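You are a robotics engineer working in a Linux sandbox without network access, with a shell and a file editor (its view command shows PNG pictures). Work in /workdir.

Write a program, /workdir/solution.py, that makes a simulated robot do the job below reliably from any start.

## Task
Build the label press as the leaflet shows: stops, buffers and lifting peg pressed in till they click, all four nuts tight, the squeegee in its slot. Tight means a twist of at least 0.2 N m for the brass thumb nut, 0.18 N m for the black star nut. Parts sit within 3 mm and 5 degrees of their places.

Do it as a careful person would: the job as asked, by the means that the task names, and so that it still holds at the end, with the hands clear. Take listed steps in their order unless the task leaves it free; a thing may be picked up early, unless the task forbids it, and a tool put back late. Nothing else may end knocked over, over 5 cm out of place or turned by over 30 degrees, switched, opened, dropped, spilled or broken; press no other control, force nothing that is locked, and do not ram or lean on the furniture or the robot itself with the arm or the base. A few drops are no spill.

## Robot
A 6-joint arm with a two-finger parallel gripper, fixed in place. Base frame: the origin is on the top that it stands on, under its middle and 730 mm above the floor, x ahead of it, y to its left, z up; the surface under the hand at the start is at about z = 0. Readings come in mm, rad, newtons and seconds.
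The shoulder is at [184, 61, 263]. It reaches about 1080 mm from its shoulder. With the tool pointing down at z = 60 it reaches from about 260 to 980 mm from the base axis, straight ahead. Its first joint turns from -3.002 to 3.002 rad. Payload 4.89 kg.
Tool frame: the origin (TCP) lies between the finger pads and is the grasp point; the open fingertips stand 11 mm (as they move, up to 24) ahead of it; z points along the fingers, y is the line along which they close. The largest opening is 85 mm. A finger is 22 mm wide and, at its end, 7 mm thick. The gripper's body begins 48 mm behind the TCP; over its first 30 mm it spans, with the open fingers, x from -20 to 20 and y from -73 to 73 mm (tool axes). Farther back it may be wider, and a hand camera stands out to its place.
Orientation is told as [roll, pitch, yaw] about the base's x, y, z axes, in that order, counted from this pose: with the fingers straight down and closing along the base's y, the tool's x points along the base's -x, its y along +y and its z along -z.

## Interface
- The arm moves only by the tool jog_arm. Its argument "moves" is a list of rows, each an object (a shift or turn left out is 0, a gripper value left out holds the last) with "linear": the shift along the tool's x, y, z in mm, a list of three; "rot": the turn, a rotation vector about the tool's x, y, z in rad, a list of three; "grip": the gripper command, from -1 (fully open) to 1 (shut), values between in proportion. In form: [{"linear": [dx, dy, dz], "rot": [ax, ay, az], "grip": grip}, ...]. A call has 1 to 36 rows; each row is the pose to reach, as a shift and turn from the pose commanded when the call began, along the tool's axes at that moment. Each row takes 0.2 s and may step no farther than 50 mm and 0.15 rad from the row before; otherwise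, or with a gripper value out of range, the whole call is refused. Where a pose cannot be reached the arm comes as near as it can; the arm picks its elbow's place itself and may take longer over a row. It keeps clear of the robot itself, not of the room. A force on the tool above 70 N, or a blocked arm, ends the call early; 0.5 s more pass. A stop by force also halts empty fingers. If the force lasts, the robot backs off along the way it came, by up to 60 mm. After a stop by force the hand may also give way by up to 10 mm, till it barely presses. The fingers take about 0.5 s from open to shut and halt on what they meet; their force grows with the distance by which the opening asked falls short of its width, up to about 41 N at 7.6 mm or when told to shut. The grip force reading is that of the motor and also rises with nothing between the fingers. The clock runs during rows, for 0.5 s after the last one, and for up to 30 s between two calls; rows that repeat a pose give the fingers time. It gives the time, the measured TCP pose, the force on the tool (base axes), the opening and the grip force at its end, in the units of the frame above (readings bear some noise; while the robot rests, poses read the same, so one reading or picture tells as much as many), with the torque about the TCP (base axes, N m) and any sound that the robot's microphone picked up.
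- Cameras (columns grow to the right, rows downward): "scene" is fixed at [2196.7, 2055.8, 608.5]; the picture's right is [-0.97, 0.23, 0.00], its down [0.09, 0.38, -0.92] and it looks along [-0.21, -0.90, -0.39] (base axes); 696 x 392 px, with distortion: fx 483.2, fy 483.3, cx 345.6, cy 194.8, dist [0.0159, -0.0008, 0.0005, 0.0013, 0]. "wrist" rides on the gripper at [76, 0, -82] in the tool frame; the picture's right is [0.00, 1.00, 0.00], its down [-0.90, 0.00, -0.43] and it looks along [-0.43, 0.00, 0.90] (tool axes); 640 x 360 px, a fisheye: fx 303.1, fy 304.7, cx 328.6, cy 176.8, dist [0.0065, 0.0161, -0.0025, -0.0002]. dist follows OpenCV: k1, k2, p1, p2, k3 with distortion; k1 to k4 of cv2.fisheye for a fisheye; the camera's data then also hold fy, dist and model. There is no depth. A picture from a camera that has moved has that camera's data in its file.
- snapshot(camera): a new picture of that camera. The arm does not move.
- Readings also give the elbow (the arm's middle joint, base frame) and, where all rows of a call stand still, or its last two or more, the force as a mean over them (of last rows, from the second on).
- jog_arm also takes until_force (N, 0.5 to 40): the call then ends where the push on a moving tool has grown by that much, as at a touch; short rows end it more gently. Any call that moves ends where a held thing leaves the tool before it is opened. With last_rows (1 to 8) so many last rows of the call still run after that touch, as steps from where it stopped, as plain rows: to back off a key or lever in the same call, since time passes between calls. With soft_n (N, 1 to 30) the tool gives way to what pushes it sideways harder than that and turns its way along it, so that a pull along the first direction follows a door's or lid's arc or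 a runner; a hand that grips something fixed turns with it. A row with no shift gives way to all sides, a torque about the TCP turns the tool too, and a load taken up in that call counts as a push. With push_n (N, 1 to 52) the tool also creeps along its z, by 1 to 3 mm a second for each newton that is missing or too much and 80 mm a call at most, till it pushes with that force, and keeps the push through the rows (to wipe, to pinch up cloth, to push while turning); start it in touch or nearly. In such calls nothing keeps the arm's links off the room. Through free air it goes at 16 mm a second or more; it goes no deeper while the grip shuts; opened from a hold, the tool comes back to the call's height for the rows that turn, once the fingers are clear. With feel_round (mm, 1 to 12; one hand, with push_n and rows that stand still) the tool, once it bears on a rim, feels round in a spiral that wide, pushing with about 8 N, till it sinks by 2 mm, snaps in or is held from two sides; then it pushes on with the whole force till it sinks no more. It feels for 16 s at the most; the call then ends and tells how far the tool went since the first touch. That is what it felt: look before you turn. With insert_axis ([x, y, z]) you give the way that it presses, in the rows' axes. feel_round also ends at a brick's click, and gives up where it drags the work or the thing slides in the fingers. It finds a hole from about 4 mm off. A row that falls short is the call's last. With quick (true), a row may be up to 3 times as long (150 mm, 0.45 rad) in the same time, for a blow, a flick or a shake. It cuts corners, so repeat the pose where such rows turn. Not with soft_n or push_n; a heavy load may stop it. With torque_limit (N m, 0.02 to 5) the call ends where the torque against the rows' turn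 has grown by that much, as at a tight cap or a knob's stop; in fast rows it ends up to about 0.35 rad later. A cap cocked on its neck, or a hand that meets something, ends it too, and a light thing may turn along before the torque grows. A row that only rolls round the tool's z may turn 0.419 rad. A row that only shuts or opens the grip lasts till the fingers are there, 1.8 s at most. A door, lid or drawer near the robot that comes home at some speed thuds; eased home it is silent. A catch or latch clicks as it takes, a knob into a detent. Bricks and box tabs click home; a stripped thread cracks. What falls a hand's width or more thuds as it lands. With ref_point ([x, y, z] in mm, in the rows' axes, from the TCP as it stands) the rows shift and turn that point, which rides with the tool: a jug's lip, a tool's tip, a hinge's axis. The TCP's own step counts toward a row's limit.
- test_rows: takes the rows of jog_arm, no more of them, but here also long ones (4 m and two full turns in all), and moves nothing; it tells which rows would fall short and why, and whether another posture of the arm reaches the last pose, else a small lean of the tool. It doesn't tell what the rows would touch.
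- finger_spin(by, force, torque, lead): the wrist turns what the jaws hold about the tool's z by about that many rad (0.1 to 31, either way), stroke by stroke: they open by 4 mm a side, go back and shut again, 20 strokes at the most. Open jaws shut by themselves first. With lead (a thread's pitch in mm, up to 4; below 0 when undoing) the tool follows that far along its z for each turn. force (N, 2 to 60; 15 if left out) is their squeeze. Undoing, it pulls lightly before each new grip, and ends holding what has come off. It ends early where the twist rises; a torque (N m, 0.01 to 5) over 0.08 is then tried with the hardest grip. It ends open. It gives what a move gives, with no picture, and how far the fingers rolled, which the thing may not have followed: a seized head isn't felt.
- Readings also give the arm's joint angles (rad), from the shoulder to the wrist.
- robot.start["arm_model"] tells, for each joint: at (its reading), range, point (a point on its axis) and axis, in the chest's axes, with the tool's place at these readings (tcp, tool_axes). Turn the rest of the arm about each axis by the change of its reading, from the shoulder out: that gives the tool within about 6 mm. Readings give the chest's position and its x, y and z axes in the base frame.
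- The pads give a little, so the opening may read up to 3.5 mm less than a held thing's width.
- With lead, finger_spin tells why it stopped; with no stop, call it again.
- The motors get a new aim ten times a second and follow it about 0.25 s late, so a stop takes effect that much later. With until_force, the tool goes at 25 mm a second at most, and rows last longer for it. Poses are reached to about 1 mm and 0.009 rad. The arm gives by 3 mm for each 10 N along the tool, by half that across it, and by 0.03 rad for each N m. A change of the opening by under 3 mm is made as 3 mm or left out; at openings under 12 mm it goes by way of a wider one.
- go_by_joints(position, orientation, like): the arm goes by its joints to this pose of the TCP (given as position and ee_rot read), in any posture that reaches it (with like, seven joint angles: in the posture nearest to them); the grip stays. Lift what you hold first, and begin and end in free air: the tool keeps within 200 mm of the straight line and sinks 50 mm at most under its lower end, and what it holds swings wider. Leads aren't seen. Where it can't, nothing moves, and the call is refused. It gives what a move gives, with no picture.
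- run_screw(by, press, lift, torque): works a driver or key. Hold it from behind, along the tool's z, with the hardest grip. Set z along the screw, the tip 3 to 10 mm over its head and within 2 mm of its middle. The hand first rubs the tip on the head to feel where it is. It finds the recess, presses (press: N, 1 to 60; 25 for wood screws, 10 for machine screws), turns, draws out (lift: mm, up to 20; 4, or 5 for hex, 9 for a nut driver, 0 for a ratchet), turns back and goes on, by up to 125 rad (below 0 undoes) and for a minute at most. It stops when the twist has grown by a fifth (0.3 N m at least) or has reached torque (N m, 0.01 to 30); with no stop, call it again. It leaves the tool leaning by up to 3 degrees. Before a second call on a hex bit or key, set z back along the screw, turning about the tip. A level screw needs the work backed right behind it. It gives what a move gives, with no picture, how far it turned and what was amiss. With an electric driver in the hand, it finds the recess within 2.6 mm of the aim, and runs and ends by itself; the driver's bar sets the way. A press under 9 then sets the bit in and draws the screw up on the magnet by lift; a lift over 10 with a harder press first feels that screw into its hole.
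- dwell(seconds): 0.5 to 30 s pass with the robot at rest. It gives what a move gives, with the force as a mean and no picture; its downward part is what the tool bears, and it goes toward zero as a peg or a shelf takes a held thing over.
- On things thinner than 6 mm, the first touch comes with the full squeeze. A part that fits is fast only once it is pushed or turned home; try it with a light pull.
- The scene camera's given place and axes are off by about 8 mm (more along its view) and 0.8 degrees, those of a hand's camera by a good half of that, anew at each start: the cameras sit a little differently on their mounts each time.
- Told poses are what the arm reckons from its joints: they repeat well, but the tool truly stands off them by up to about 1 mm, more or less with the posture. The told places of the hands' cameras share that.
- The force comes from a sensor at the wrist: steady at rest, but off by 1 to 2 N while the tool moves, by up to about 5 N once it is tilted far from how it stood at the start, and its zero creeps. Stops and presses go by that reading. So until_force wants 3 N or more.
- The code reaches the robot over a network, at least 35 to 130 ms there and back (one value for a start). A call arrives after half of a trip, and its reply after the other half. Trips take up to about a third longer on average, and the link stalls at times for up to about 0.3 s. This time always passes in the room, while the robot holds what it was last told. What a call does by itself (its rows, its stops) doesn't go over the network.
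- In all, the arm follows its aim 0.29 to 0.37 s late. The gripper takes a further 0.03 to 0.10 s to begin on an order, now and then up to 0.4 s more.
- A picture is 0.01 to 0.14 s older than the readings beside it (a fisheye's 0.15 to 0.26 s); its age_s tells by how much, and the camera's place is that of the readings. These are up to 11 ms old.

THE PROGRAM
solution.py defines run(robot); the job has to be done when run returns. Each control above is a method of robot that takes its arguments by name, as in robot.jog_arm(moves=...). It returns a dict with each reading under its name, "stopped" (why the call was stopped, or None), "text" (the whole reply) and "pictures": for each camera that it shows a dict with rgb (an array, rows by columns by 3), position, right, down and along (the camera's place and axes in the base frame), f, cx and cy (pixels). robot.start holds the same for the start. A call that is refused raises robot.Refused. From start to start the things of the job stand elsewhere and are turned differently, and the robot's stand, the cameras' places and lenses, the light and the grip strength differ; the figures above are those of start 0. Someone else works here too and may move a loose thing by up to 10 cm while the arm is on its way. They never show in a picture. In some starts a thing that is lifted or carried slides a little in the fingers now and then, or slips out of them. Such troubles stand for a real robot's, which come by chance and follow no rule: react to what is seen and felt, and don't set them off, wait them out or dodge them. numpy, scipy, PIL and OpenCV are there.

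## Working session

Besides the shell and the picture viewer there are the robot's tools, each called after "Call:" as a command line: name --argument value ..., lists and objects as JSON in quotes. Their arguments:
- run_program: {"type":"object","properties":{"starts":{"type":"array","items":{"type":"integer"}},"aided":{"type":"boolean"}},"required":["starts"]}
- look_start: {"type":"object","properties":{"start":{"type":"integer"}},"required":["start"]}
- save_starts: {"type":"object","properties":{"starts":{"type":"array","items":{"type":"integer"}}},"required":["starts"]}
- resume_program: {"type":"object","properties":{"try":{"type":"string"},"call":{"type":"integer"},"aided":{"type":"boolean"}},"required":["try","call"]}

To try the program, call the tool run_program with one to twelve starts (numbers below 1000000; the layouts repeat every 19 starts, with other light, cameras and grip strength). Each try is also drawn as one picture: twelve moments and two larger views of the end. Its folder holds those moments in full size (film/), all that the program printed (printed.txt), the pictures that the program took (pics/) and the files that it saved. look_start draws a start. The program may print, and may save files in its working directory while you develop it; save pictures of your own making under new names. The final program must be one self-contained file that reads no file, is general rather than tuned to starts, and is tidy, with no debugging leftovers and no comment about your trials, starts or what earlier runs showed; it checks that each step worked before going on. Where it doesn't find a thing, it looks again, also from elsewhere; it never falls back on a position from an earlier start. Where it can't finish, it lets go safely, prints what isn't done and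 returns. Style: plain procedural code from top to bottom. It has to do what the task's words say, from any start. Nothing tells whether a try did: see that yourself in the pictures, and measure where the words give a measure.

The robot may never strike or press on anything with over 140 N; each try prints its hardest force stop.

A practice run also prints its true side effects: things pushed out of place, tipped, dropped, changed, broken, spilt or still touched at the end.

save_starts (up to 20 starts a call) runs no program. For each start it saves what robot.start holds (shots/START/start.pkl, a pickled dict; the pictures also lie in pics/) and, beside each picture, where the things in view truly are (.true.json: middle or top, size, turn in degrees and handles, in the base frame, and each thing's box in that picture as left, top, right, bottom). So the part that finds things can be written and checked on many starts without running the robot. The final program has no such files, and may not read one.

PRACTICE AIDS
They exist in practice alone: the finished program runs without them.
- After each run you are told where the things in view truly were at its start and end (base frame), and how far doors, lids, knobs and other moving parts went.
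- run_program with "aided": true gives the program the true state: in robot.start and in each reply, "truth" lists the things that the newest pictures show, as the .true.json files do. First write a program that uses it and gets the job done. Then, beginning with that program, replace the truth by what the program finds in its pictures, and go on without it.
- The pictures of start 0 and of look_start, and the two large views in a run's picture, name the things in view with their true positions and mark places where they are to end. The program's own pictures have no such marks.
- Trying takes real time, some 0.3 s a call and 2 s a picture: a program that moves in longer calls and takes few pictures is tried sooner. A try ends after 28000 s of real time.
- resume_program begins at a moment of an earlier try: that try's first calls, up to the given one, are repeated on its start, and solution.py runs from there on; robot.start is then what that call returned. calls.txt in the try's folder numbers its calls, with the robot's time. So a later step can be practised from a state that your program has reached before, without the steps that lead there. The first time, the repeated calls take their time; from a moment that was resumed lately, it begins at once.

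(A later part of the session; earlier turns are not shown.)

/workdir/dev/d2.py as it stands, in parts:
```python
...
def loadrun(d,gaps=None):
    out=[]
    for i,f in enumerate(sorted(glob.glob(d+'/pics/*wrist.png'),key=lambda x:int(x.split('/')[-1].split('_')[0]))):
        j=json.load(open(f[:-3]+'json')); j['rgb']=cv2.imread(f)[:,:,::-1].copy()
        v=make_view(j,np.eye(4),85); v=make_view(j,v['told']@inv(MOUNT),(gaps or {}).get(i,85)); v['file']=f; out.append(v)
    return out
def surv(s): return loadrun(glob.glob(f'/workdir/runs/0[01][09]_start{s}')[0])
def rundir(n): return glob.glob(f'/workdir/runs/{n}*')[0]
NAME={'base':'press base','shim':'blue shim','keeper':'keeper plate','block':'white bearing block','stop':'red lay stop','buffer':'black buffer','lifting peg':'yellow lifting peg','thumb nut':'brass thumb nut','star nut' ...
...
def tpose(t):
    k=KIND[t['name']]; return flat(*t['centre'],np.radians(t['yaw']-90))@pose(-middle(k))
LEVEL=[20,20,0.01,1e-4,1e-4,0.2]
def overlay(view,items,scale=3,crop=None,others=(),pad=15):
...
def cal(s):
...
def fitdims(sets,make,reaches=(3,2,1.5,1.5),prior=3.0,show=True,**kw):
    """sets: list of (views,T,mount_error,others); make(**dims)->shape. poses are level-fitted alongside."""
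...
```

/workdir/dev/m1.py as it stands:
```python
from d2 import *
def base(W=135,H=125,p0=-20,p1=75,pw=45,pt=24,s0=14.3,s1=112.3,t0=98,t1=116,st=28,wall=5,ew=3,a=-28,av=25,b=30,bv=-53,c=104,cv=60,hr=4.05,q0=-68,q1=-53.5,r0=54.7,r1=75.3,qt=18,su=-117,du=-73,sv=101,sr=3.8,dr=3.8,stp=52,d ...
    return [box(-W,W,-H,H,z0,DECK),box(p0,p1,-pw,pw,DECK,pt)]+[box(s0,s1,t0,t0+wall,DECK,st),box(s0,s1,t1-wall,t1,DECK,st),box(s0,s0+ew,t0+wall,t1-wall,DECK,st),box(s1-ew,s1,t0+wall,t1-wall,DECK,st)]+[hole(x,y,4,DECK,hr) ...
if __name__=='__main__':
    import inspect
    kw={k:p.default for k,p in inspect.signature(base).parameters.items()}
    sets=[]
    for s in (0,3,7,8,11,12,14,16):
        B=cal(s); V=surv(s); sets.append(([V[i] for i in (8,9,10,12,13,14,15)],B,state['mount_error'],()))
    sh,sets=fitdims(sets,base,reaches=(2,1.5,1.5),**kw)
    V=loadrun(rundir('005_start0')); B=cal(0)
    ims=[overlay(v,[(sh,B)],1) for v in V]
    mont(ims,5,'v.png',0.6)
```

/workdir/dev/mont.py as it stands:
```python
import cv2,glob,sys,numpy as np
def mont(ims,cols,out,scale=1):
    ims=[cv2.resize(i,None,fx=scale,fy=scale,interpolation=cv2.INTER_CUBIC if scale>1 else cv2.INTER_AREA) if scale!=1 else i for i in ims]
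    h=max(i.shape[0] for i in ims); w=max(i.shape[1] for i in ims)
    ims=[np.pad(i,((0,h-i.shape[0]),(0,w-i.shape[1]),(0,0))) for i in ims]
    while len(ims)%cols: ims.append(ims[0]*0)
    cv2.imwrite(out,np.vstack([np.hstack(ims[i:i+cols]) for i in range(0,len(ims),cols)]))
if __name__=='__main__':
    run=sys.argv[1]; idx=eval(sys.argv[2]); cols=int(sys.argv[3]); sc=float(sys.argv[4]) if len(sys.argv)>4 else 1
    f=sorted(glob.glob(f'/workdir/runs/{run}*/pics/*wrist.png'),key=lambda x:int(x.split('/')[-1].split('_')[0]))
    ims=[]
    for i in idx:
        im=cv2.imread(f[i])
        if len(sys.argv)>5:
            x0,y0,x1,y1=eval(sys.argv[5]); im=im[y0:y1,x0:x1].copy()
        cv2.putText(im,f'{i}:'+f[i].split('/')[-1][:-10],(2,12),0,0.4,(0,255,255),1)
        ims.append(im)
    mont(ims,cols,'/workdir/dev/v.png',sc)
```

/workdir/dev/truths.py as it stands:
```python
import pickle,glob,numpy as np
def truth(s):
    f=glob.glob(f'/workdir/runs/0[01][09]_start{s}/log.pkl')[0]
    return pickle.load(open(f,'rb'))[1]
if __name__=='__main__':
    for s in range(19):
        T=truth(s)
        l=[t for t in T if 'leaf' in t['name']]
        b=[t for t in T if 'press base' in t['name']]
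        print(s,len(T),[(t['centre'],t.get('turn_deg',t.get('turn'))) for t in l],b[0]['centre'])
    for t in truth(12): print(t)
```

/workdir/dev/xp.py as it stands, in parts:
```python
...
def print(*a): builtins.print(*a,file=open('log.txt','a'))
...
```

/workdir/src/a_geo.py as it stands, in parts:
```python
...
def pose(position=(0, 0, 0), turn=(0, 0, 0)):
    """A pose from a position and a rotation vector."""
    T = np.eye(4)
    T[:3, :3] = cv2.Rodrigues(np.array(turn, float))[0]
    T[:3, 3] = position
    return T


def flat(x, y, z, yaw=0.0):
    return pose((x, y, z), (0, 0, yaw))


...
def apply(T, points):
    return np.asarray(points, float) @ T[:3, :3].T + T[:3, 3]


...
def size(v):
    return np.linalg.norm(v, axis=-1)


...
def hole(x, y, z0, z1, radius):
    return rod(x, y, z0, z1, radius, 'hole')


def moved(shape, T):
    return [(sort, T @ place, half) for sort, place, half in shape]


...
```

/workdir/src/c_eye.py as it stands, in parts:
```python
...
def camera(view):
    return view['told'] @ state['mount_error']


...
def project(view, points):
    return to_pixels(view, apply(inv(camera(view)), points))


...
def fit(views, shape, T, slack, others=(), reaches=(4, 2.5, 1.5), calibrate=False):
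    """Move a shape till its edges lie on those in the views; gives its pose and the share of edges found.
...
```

View /workdir/dev/v.png

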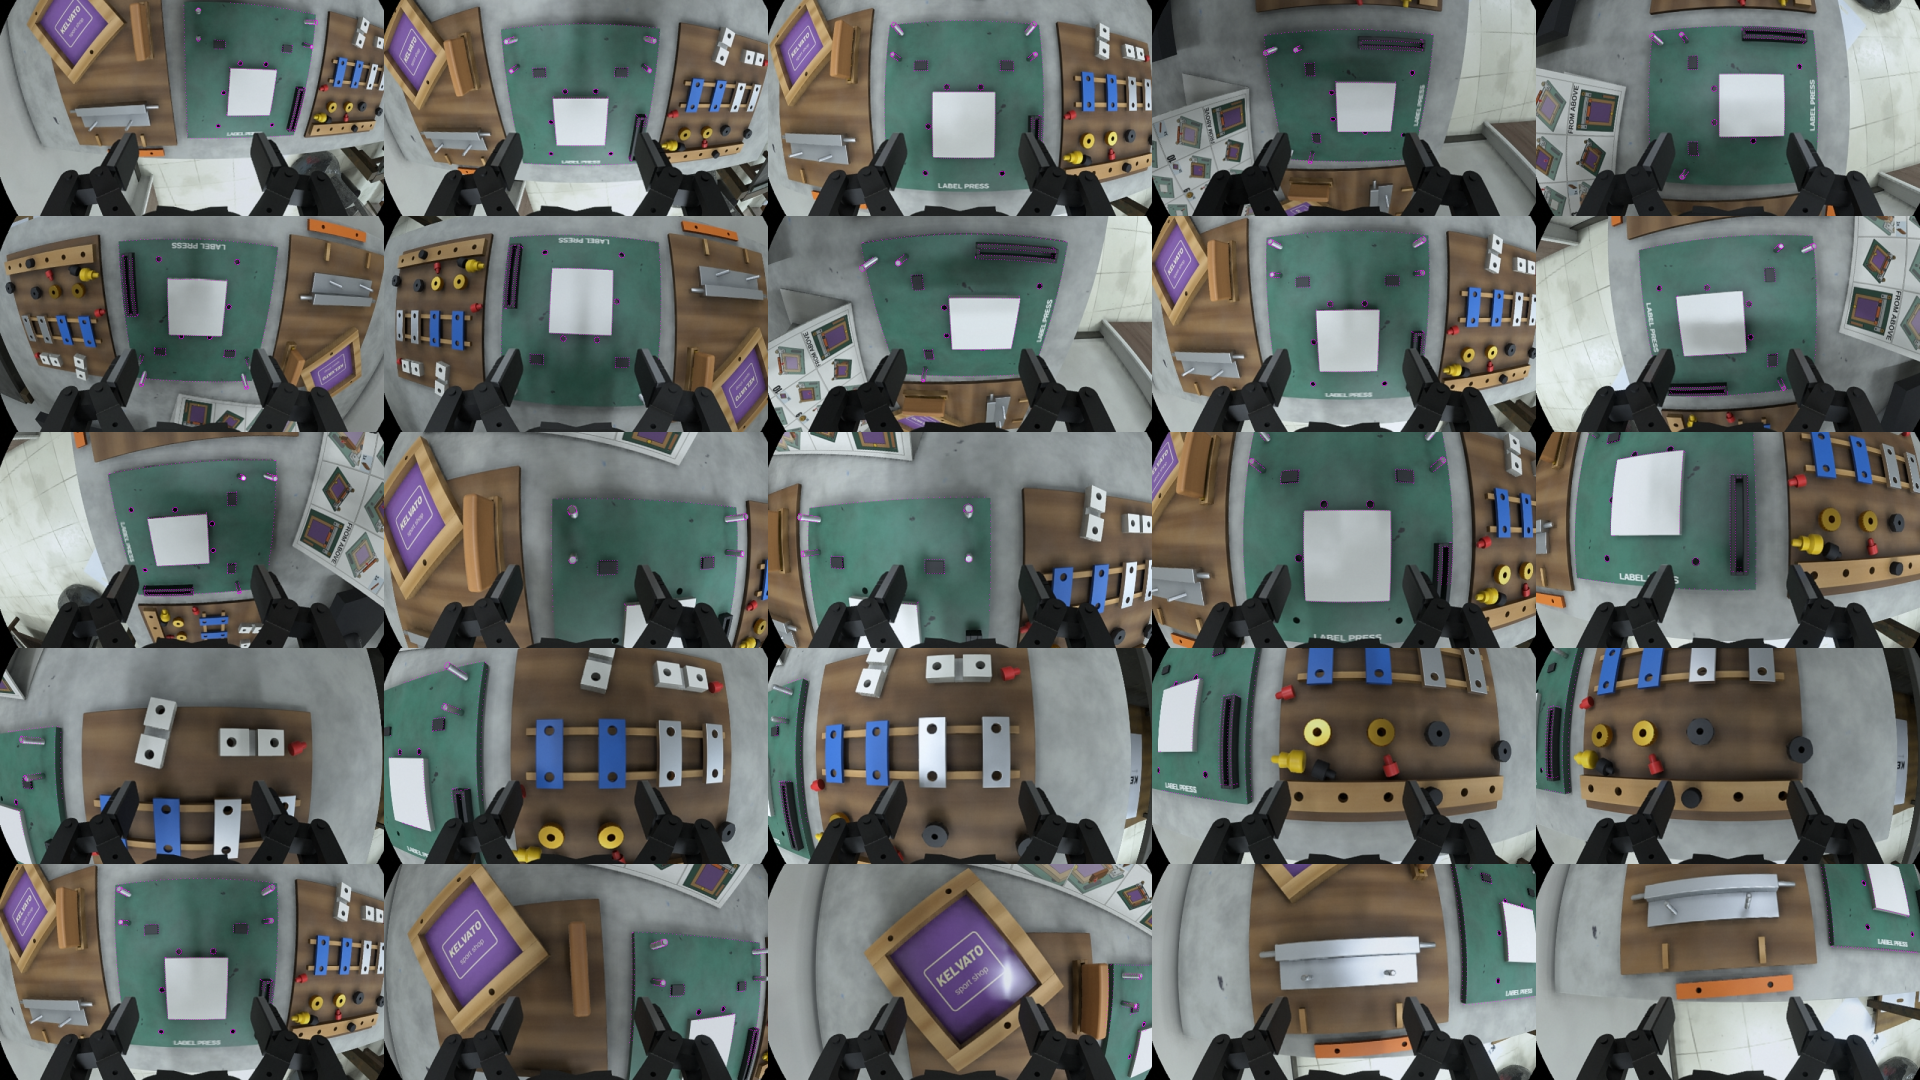

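```bash
cd /workdir/dev; cat > m2.py <<'E'
from d2 import *
def crop(v,P,r,s=4):
    c=project(v,np.array(P,float)).astype(int); im=v['rgb'].astype(np.uint8)[:,:,::-1]
    im=np.pad(im,((200,200),(200,200),(0,0)))[c[1]+200-r:c[1]+200+r,c[0]+200-r:c[0]+200+r]
    g=(np.clip(im/255.,0,1)**0.7*255).astype(np.uint8)
    return cv2.resize(g,(480,480),interpolation=cv2.INTER_CUBIC)
B=cal(15); A=loadrun(rundir('016')); C=loadrun(rundir('013')); D=loadrun(rundir('012'))
ims=[crop(A[25],apply(B,[30,107,40]),60),crop(A[29],apply(B,[63,115,28]),80),crop(A[28],apply(B,[63,115,28]),70),crop(A[23],[360,-523,40],80),
 crop(C[8],apply(B,[-95,101,30]),70),crop(A[20],apply(B,[-64,45,80]),55),crop(A[2],[522,-152,17],45),crop(C[13],apply(B,[-64,45,70]),70)]
B=cal(0); V=loadrun(rundir('005_start0'))
ims+=[crop(V[18],[525,-150,17],55),crop(V[14],apply(B,[63,107,28]),90),crop(V[22],[360,-535,40],80),crop(V[13],apply(B,[63,107,28]),70)]
mont(ims,4,'v.png')
E
python3 m2.py
```

```text
(no output)
```

View /workdir/dev/v.png

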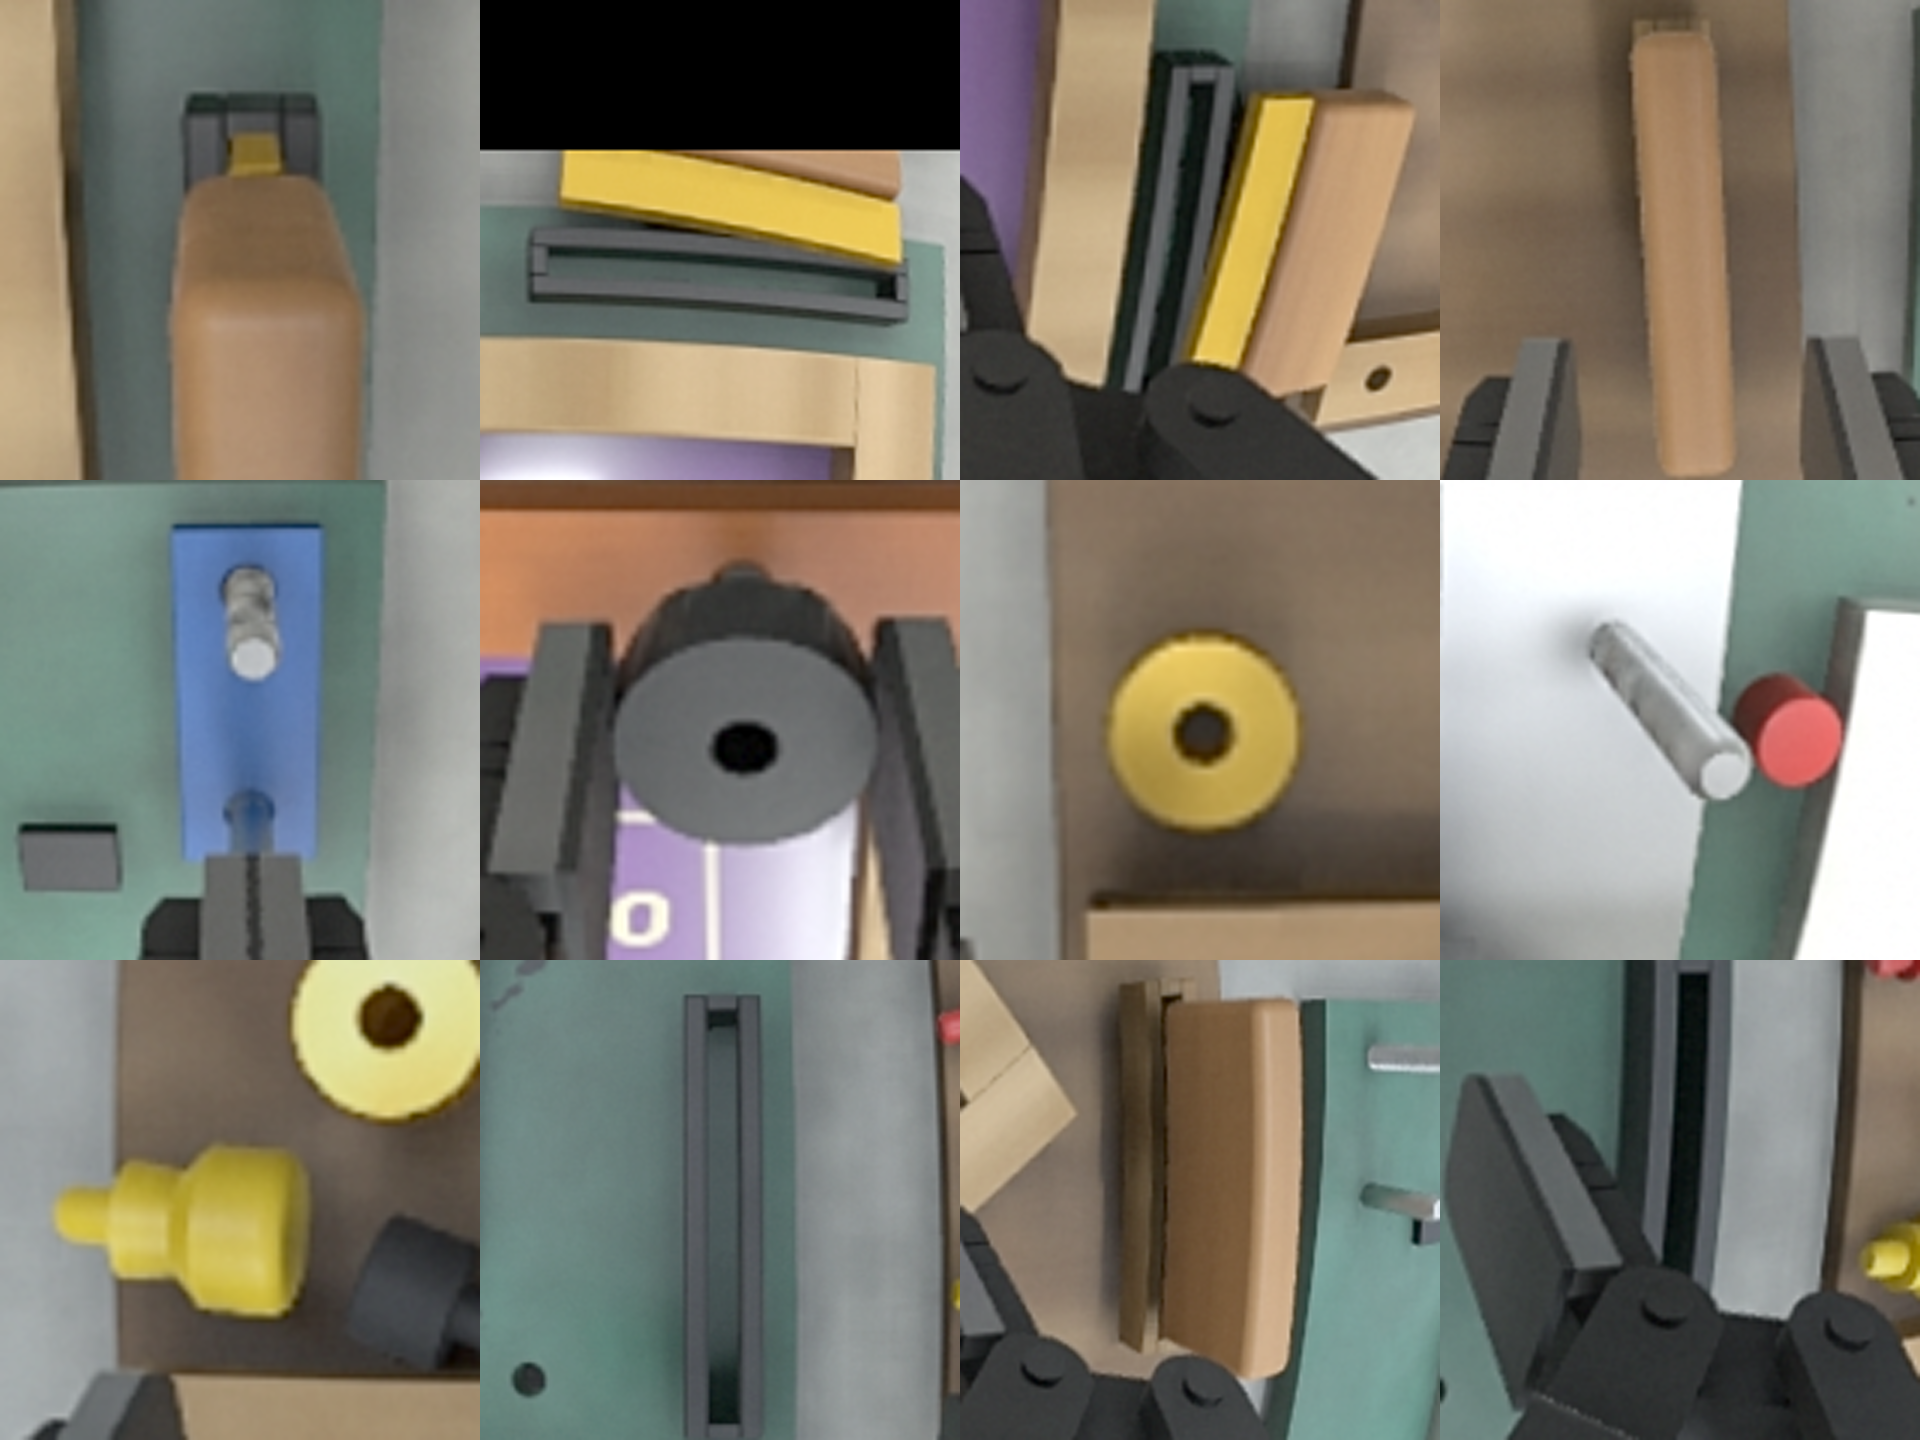

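```bash
cd /workdir/dev; cat > m3.py <<'E'
from d2 import *
from m1 import base
import inspect
kw={k:p.default for k,p in inspect.signature(base).parameters.items()}
kw.update(s0=14,s1=112,t1=115.5,st=28.5,ew=4,q0=-68.5,r0=54.5,r1=75.5,qt=17,dr=3.2)
B0=cal(0); me0=state['mount_error']; V=loadrun(rundir('005_start0'))
B15=cal(15); me15=state['mount_error']; W=loadrun(rundir('008_start15'))
fitdims([([V[i]],B0,me0,()) for i in range(10,15)]+[([W[i]],B15,me15,()) for i in range(len(W)) if size(camera(W[i])[:3,3]-B15[:3,3])<260],base,reaches=(3,2,1.5,1.5),**kw)
A=loadrun(rundir('016'),{i:22 for i in range(31)})
state['mount_error']=me15
def sq(x=0,y=0,z=0,a=0,b=0,c=0,L=45,t=2.5,h=18,hl=45,ht=8,top=58):
    return moved([box(-hl,hl,-ht,ht,h,top),box(-L,L,-t,t,0,h)],pose((x,y,z),np.array([a,b,c])/50))
best=None
for sg in (1,-1):
    T=flat(511,-194,25,np.radians(-94-90))@pose(turn=(sg*np.radians(104),0,0))@pose((0,0,-29))
    T,q=fit(A[28:31],SHAPES['squeegee'],T,[5,5,5,.1,.1,.1],reaches=(10,7,5,3,2)); print(q)
    if best is None or q>best[0]: best=q,T
sh,sets=fitdims([(A[28:31],best[1],me15,())],sq,**{k:p.default for k,p in inspect.signature(sq).parameters.items()})
mont([overlay(v,[(sh,sets[0][1])],4,True) for v in A[28:31]],3,'v.png')
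E
python3 m3.py
```

```text
n 5587 med 0.228 W=135.13(0.03) H=125.09(0.03) p0=-19.54(0.04) p1=75.03(0.05) pw=44.85(0.02) pt=24.04(0.06) s0=14.27(0.08) s1=115.82(0.10) t0=98.06(0.05) t1=115.85(0.06) st=28.23(0.11) wall=5.27(0.05) ew=3.90(0.11) a=-27.81(0.05) av=25.01(0.04) b=30.18(0.06) bv=-53.04(0.06) c=104.18(0.06) cv=59.97(0.05) hr=4.14(0.02) q0=-68.09(0.05) q1=-54.03(0.05) r0=54.78(0.06) r1=75.08(0.05) qt=18.46(0.06) su=-117.03(0.05) du=-73.38(0.04) sv=101.04(0.03) sr=3.81(0.02) dr=3.33(0.02) stp=50.86(0.07) dtp=44.80(0.06) z0=1.72(0.30)
0.8341968911917098
0.5892857142857143
n 382 med 0.154 x=0.01(1.06) y=-0.00(1.07) z=0.08(0.20) a=-1.97(0.47) b=-0.63(0.16) c=-0.29(0.69) L=44.80(0.09) t=2.63(0.07) h=19.05(0.25) hl=44.19(0.08) ht=6.77(0.27) top=56.98(0.49)
```

View /workdir/dev/v.png

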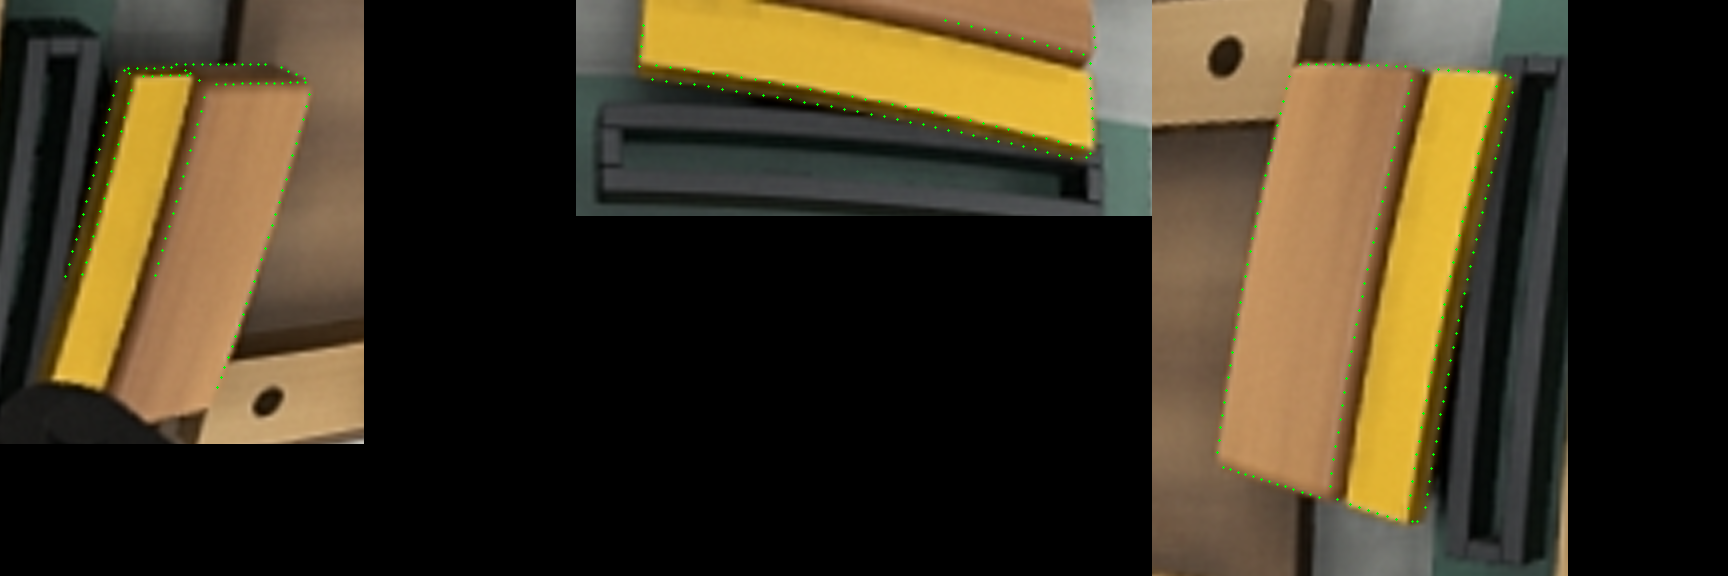

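```bash
cd /workdir/dev; cat > m4.py <<'E'
from d2 import *
import inspect
KW=lambda f:{k:p.default for k,p in inspect.signature(f).parameters.items()}
DATA={}
def data(s):
    if s not in DATA: cal(s); DATA[s]=(surv(s),state['mount_error'],truth(s))
    state['mount_error']=DATA[s][1]
    return DATA[s]
def sets_for(kind,shape,idx,starts,lying=False,z=9,test=lambda t:True,flip=(0,)):
    out=[]
    for s in starts:
        V,me,TT=data(s)
        for t in TT:
            if t['name']==NAME[kind] and (t['tilt']>85)==lying and test(t):
                c=[]
                for f in flip:
                    T=flat(*t['centre'][:2],z,np.radians(t['yaw']-90)+f) if lying else tpose(t)
                    if z is not None: T[2,3]=z
                    c.append(fit([V[i] for i in idx],shape,T,LEVEL,reaches=(5,3,2)))
                T,q=max(c,key=lambda a:a[1])
                if q>0.5: out.append(([V[i] for i in idx],T,me,()))
    print(kind,len(out),end=' ')
    return out
lie=lambda sh,r,c,tilt=0:moved(sh,pose((0,0,r),(0,np.pi/2+tilt/50,0))@pose((0,0,-c)))
if __name__=='__main__':
    G=(0,3,7,8,11,12,14,15,16,18); Q=(4,5,6,7); F4=(0,np.pi/2,np.pi,-np.pi/2)
    def stop(h=11,r=7,l=9,sr=3.8,z=7,tilt=0): return lie([rod(0,0,0,h,r),rod(0,0,-l,0,sr)],z,1,tilt)
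    def buf(h=13,r=9,l=9,sr=3.8,z=9,tilt=0): return lie([rod(0,0,0,h,r),rod(0,0,-l,0,sr)],z,2,tilt)
    def peg(h=24,r=11,a=13,nr=7.7,l=10,sr=3.8,z=11,tilt=0): return lie([rod(0,0,a,h,r),rod(0,0,0,a,nr),rod(0,0,-l,0,sr)],z,7,tilt)
    ims=[]
    def show(sh,sets):
        for st in sets[:2]:
            state['mount_error']=st[2]; v=min(st[0],key=lambda v:size(camera(v)[:3,3]-st[1][:3,3])); ims.append(cv2.resize(overlay(v,[(sh,st[1])],6,True,pad=6),(300,300)))
    for k,f in(('stop',stop),('buffer',buf),('lifting peg',peg)):
        show(*fitdims(sets_for(k,f(),Q,G,True,flip=F4),f,**KW(f)))
    def nt(r=12.8,b=4.15,h=16,z=6,br=7): return [rod(0,0,z,h,r),rod(0,0,0,z,br),hole(0,0,0,h,b)]
    show(*fitdims(sets_for('thumb nut',nt(),Q,G),nt,**KW(nt)))
    kw=KW(nt); kw['b']=3.15; show(*fitdims(sets_for('star nut',nt(b=3.15),Q,G),nt,**kw))
    def blk(g=4.5,h=14.6,f=5.5,r=4.65): return [box(g*k,33*k,-13,13,0,h) for k in SIDES]+[box(-g,g,-13,13,0,f)]+[hole(22*k,0,0,h,r) for k in SIDES]
    show(*fitdims(sets_for('block',blk(),Q,G),blk,**KW(blk)))
    def bar(a=-10,b=10,h=20,s=45,sh=8,L=85,su=31,sr=3,st=44,az=10,ar=4,al=111): return [box(a,b,-L,L,0,h),box(b,s,-L,L,0,sh)]+[rod(su,45*k,sh,st,sr) for k in SIDES]+moved([rod(0,az,-al,-L,ar),rod(0,az,L,al,ar)],pose(turn=(np.pi/2,0,0)))
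    show(*fitdims(sets_for('hinge bar',bar(),(1,16,17,18,19),G),bar,**KW(bar)))
    def fb(a=105,b=135,L=130,t=21,r0=-47,r1=-3,w=4,RL=115,rt=17,hr=4.75,hu=120,z=9): return [box(-150,150,-135,135,0,z),box(a,b,-L,L,z,t),box(r0-w,r0+w,-RL,RL,z,rt),box(r1-w,r1+w,-RL,RL,z,rt)]+[hole(hu,y,9,t,hr) for x,y in RACK_HOLES]
    fitdims(sets_for('fittings board',fb(),(3,4,5,6,7),range(19),z=0),fb,**KW(fb))
    def sb(a=-131,b=-29,c=96,d=114,t=23,w=5,e=4,r0=134,r1=166,rv=60,rt=17,z=9): return [box(-170,170,-135,135,0,z),box(a,b,c,c+w,z,t),box(a,b,d-w,d,z,t),box(a,a+e,c+w,d-w,z,t),box(b-e,b,c+w,d-w,z,t)]+[box(r0,r1,(rv-4)*k,(rv+4)*k,z,rt) for k in SIDES]
    fitdims(sets_for('screen board',sb(),(1,16,17,18,19),(2,8,11,12,13,14,17),z=0),sb,**KW(sb))
    mont(ims,7,'v.png')
E
python3 m4.py
```

```text
stop 16 n 1824 med 0.386 h=10.85(0.04) r=6.74(0.02) l=8.59(0.04) sr=3.12(0.04) z=7.37(0.05) tilt=0.33(0.20)
buffer 6 n 617 med 0.362 h=12.10(0.07) r=8.90(0.04) l=8.76(0.07) sr=3.73(0.05) z=9.22(0.10) tilt=0.55(0.24)
lifting peg 1 n 151 med 0.276 h=23.83(0.13) r=11.07(0.08) a=12.21(0.15) nr=7.60(0.10) l=9.23(0.16) sr=3.82(0.11) z=11.13(0.17) tilt=2.99(0.40)
thumb nut 20 n 2726 med 0.326 r=12.63(0.01) b=4.09(0.02) h=16.15(0.04) z=5.94(0.08) br=7.00(1.50)
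star nut 15 n 1918 med 0.35 r=12.61(0.02) b=3.00(0.02) h=16.36(0.05) z=6.09(0.09) br=7.00(1.50)
block 20 n 6039 med 0.286 g=4.49(0.02) h=14.79(0.03) f=6.01(0.14) r=4.55(0.01)
hinge bar 9 n 7151 med 0.411 a=-9.25(0.03) b=9.82(0.04) h=19.16(0.05) s=45.11(0.04) sh=7.51(0.08) L=85.15(0.03) su=31.11(0.04) sr=2.89(0.01) st=42.77(0.08) az=11.29(0.08) ar=3.00(0.03) al=110.22(0.05)
fittings board 7 n 10039 med 0.385 a=105.10(0.03) b=135.04(0.04) L=129.68(0.04) t=21.43(0.05) r0=-46.71(0.02) r1=-2.82(0.02) w=3.83(0.01) RL=114.81(0.04) rt=16.97(0.03) hr=4.46(0.02) hu=120.10(0.03) z=8.32(0.03)
screen board 6 n 5948 med 0.362 a=-130.68(0.07) b=-29.10(0.06) c=96.34(0.04) d=114.07(0.04) t=23.23(0.06) w=5.27(0.03) e=4.06(0.10) r0=134.36(0.11) r1=166.54(0.11) rv=59.96(0.05) rt=17.03(0.15) z=8.51(0.04)
```

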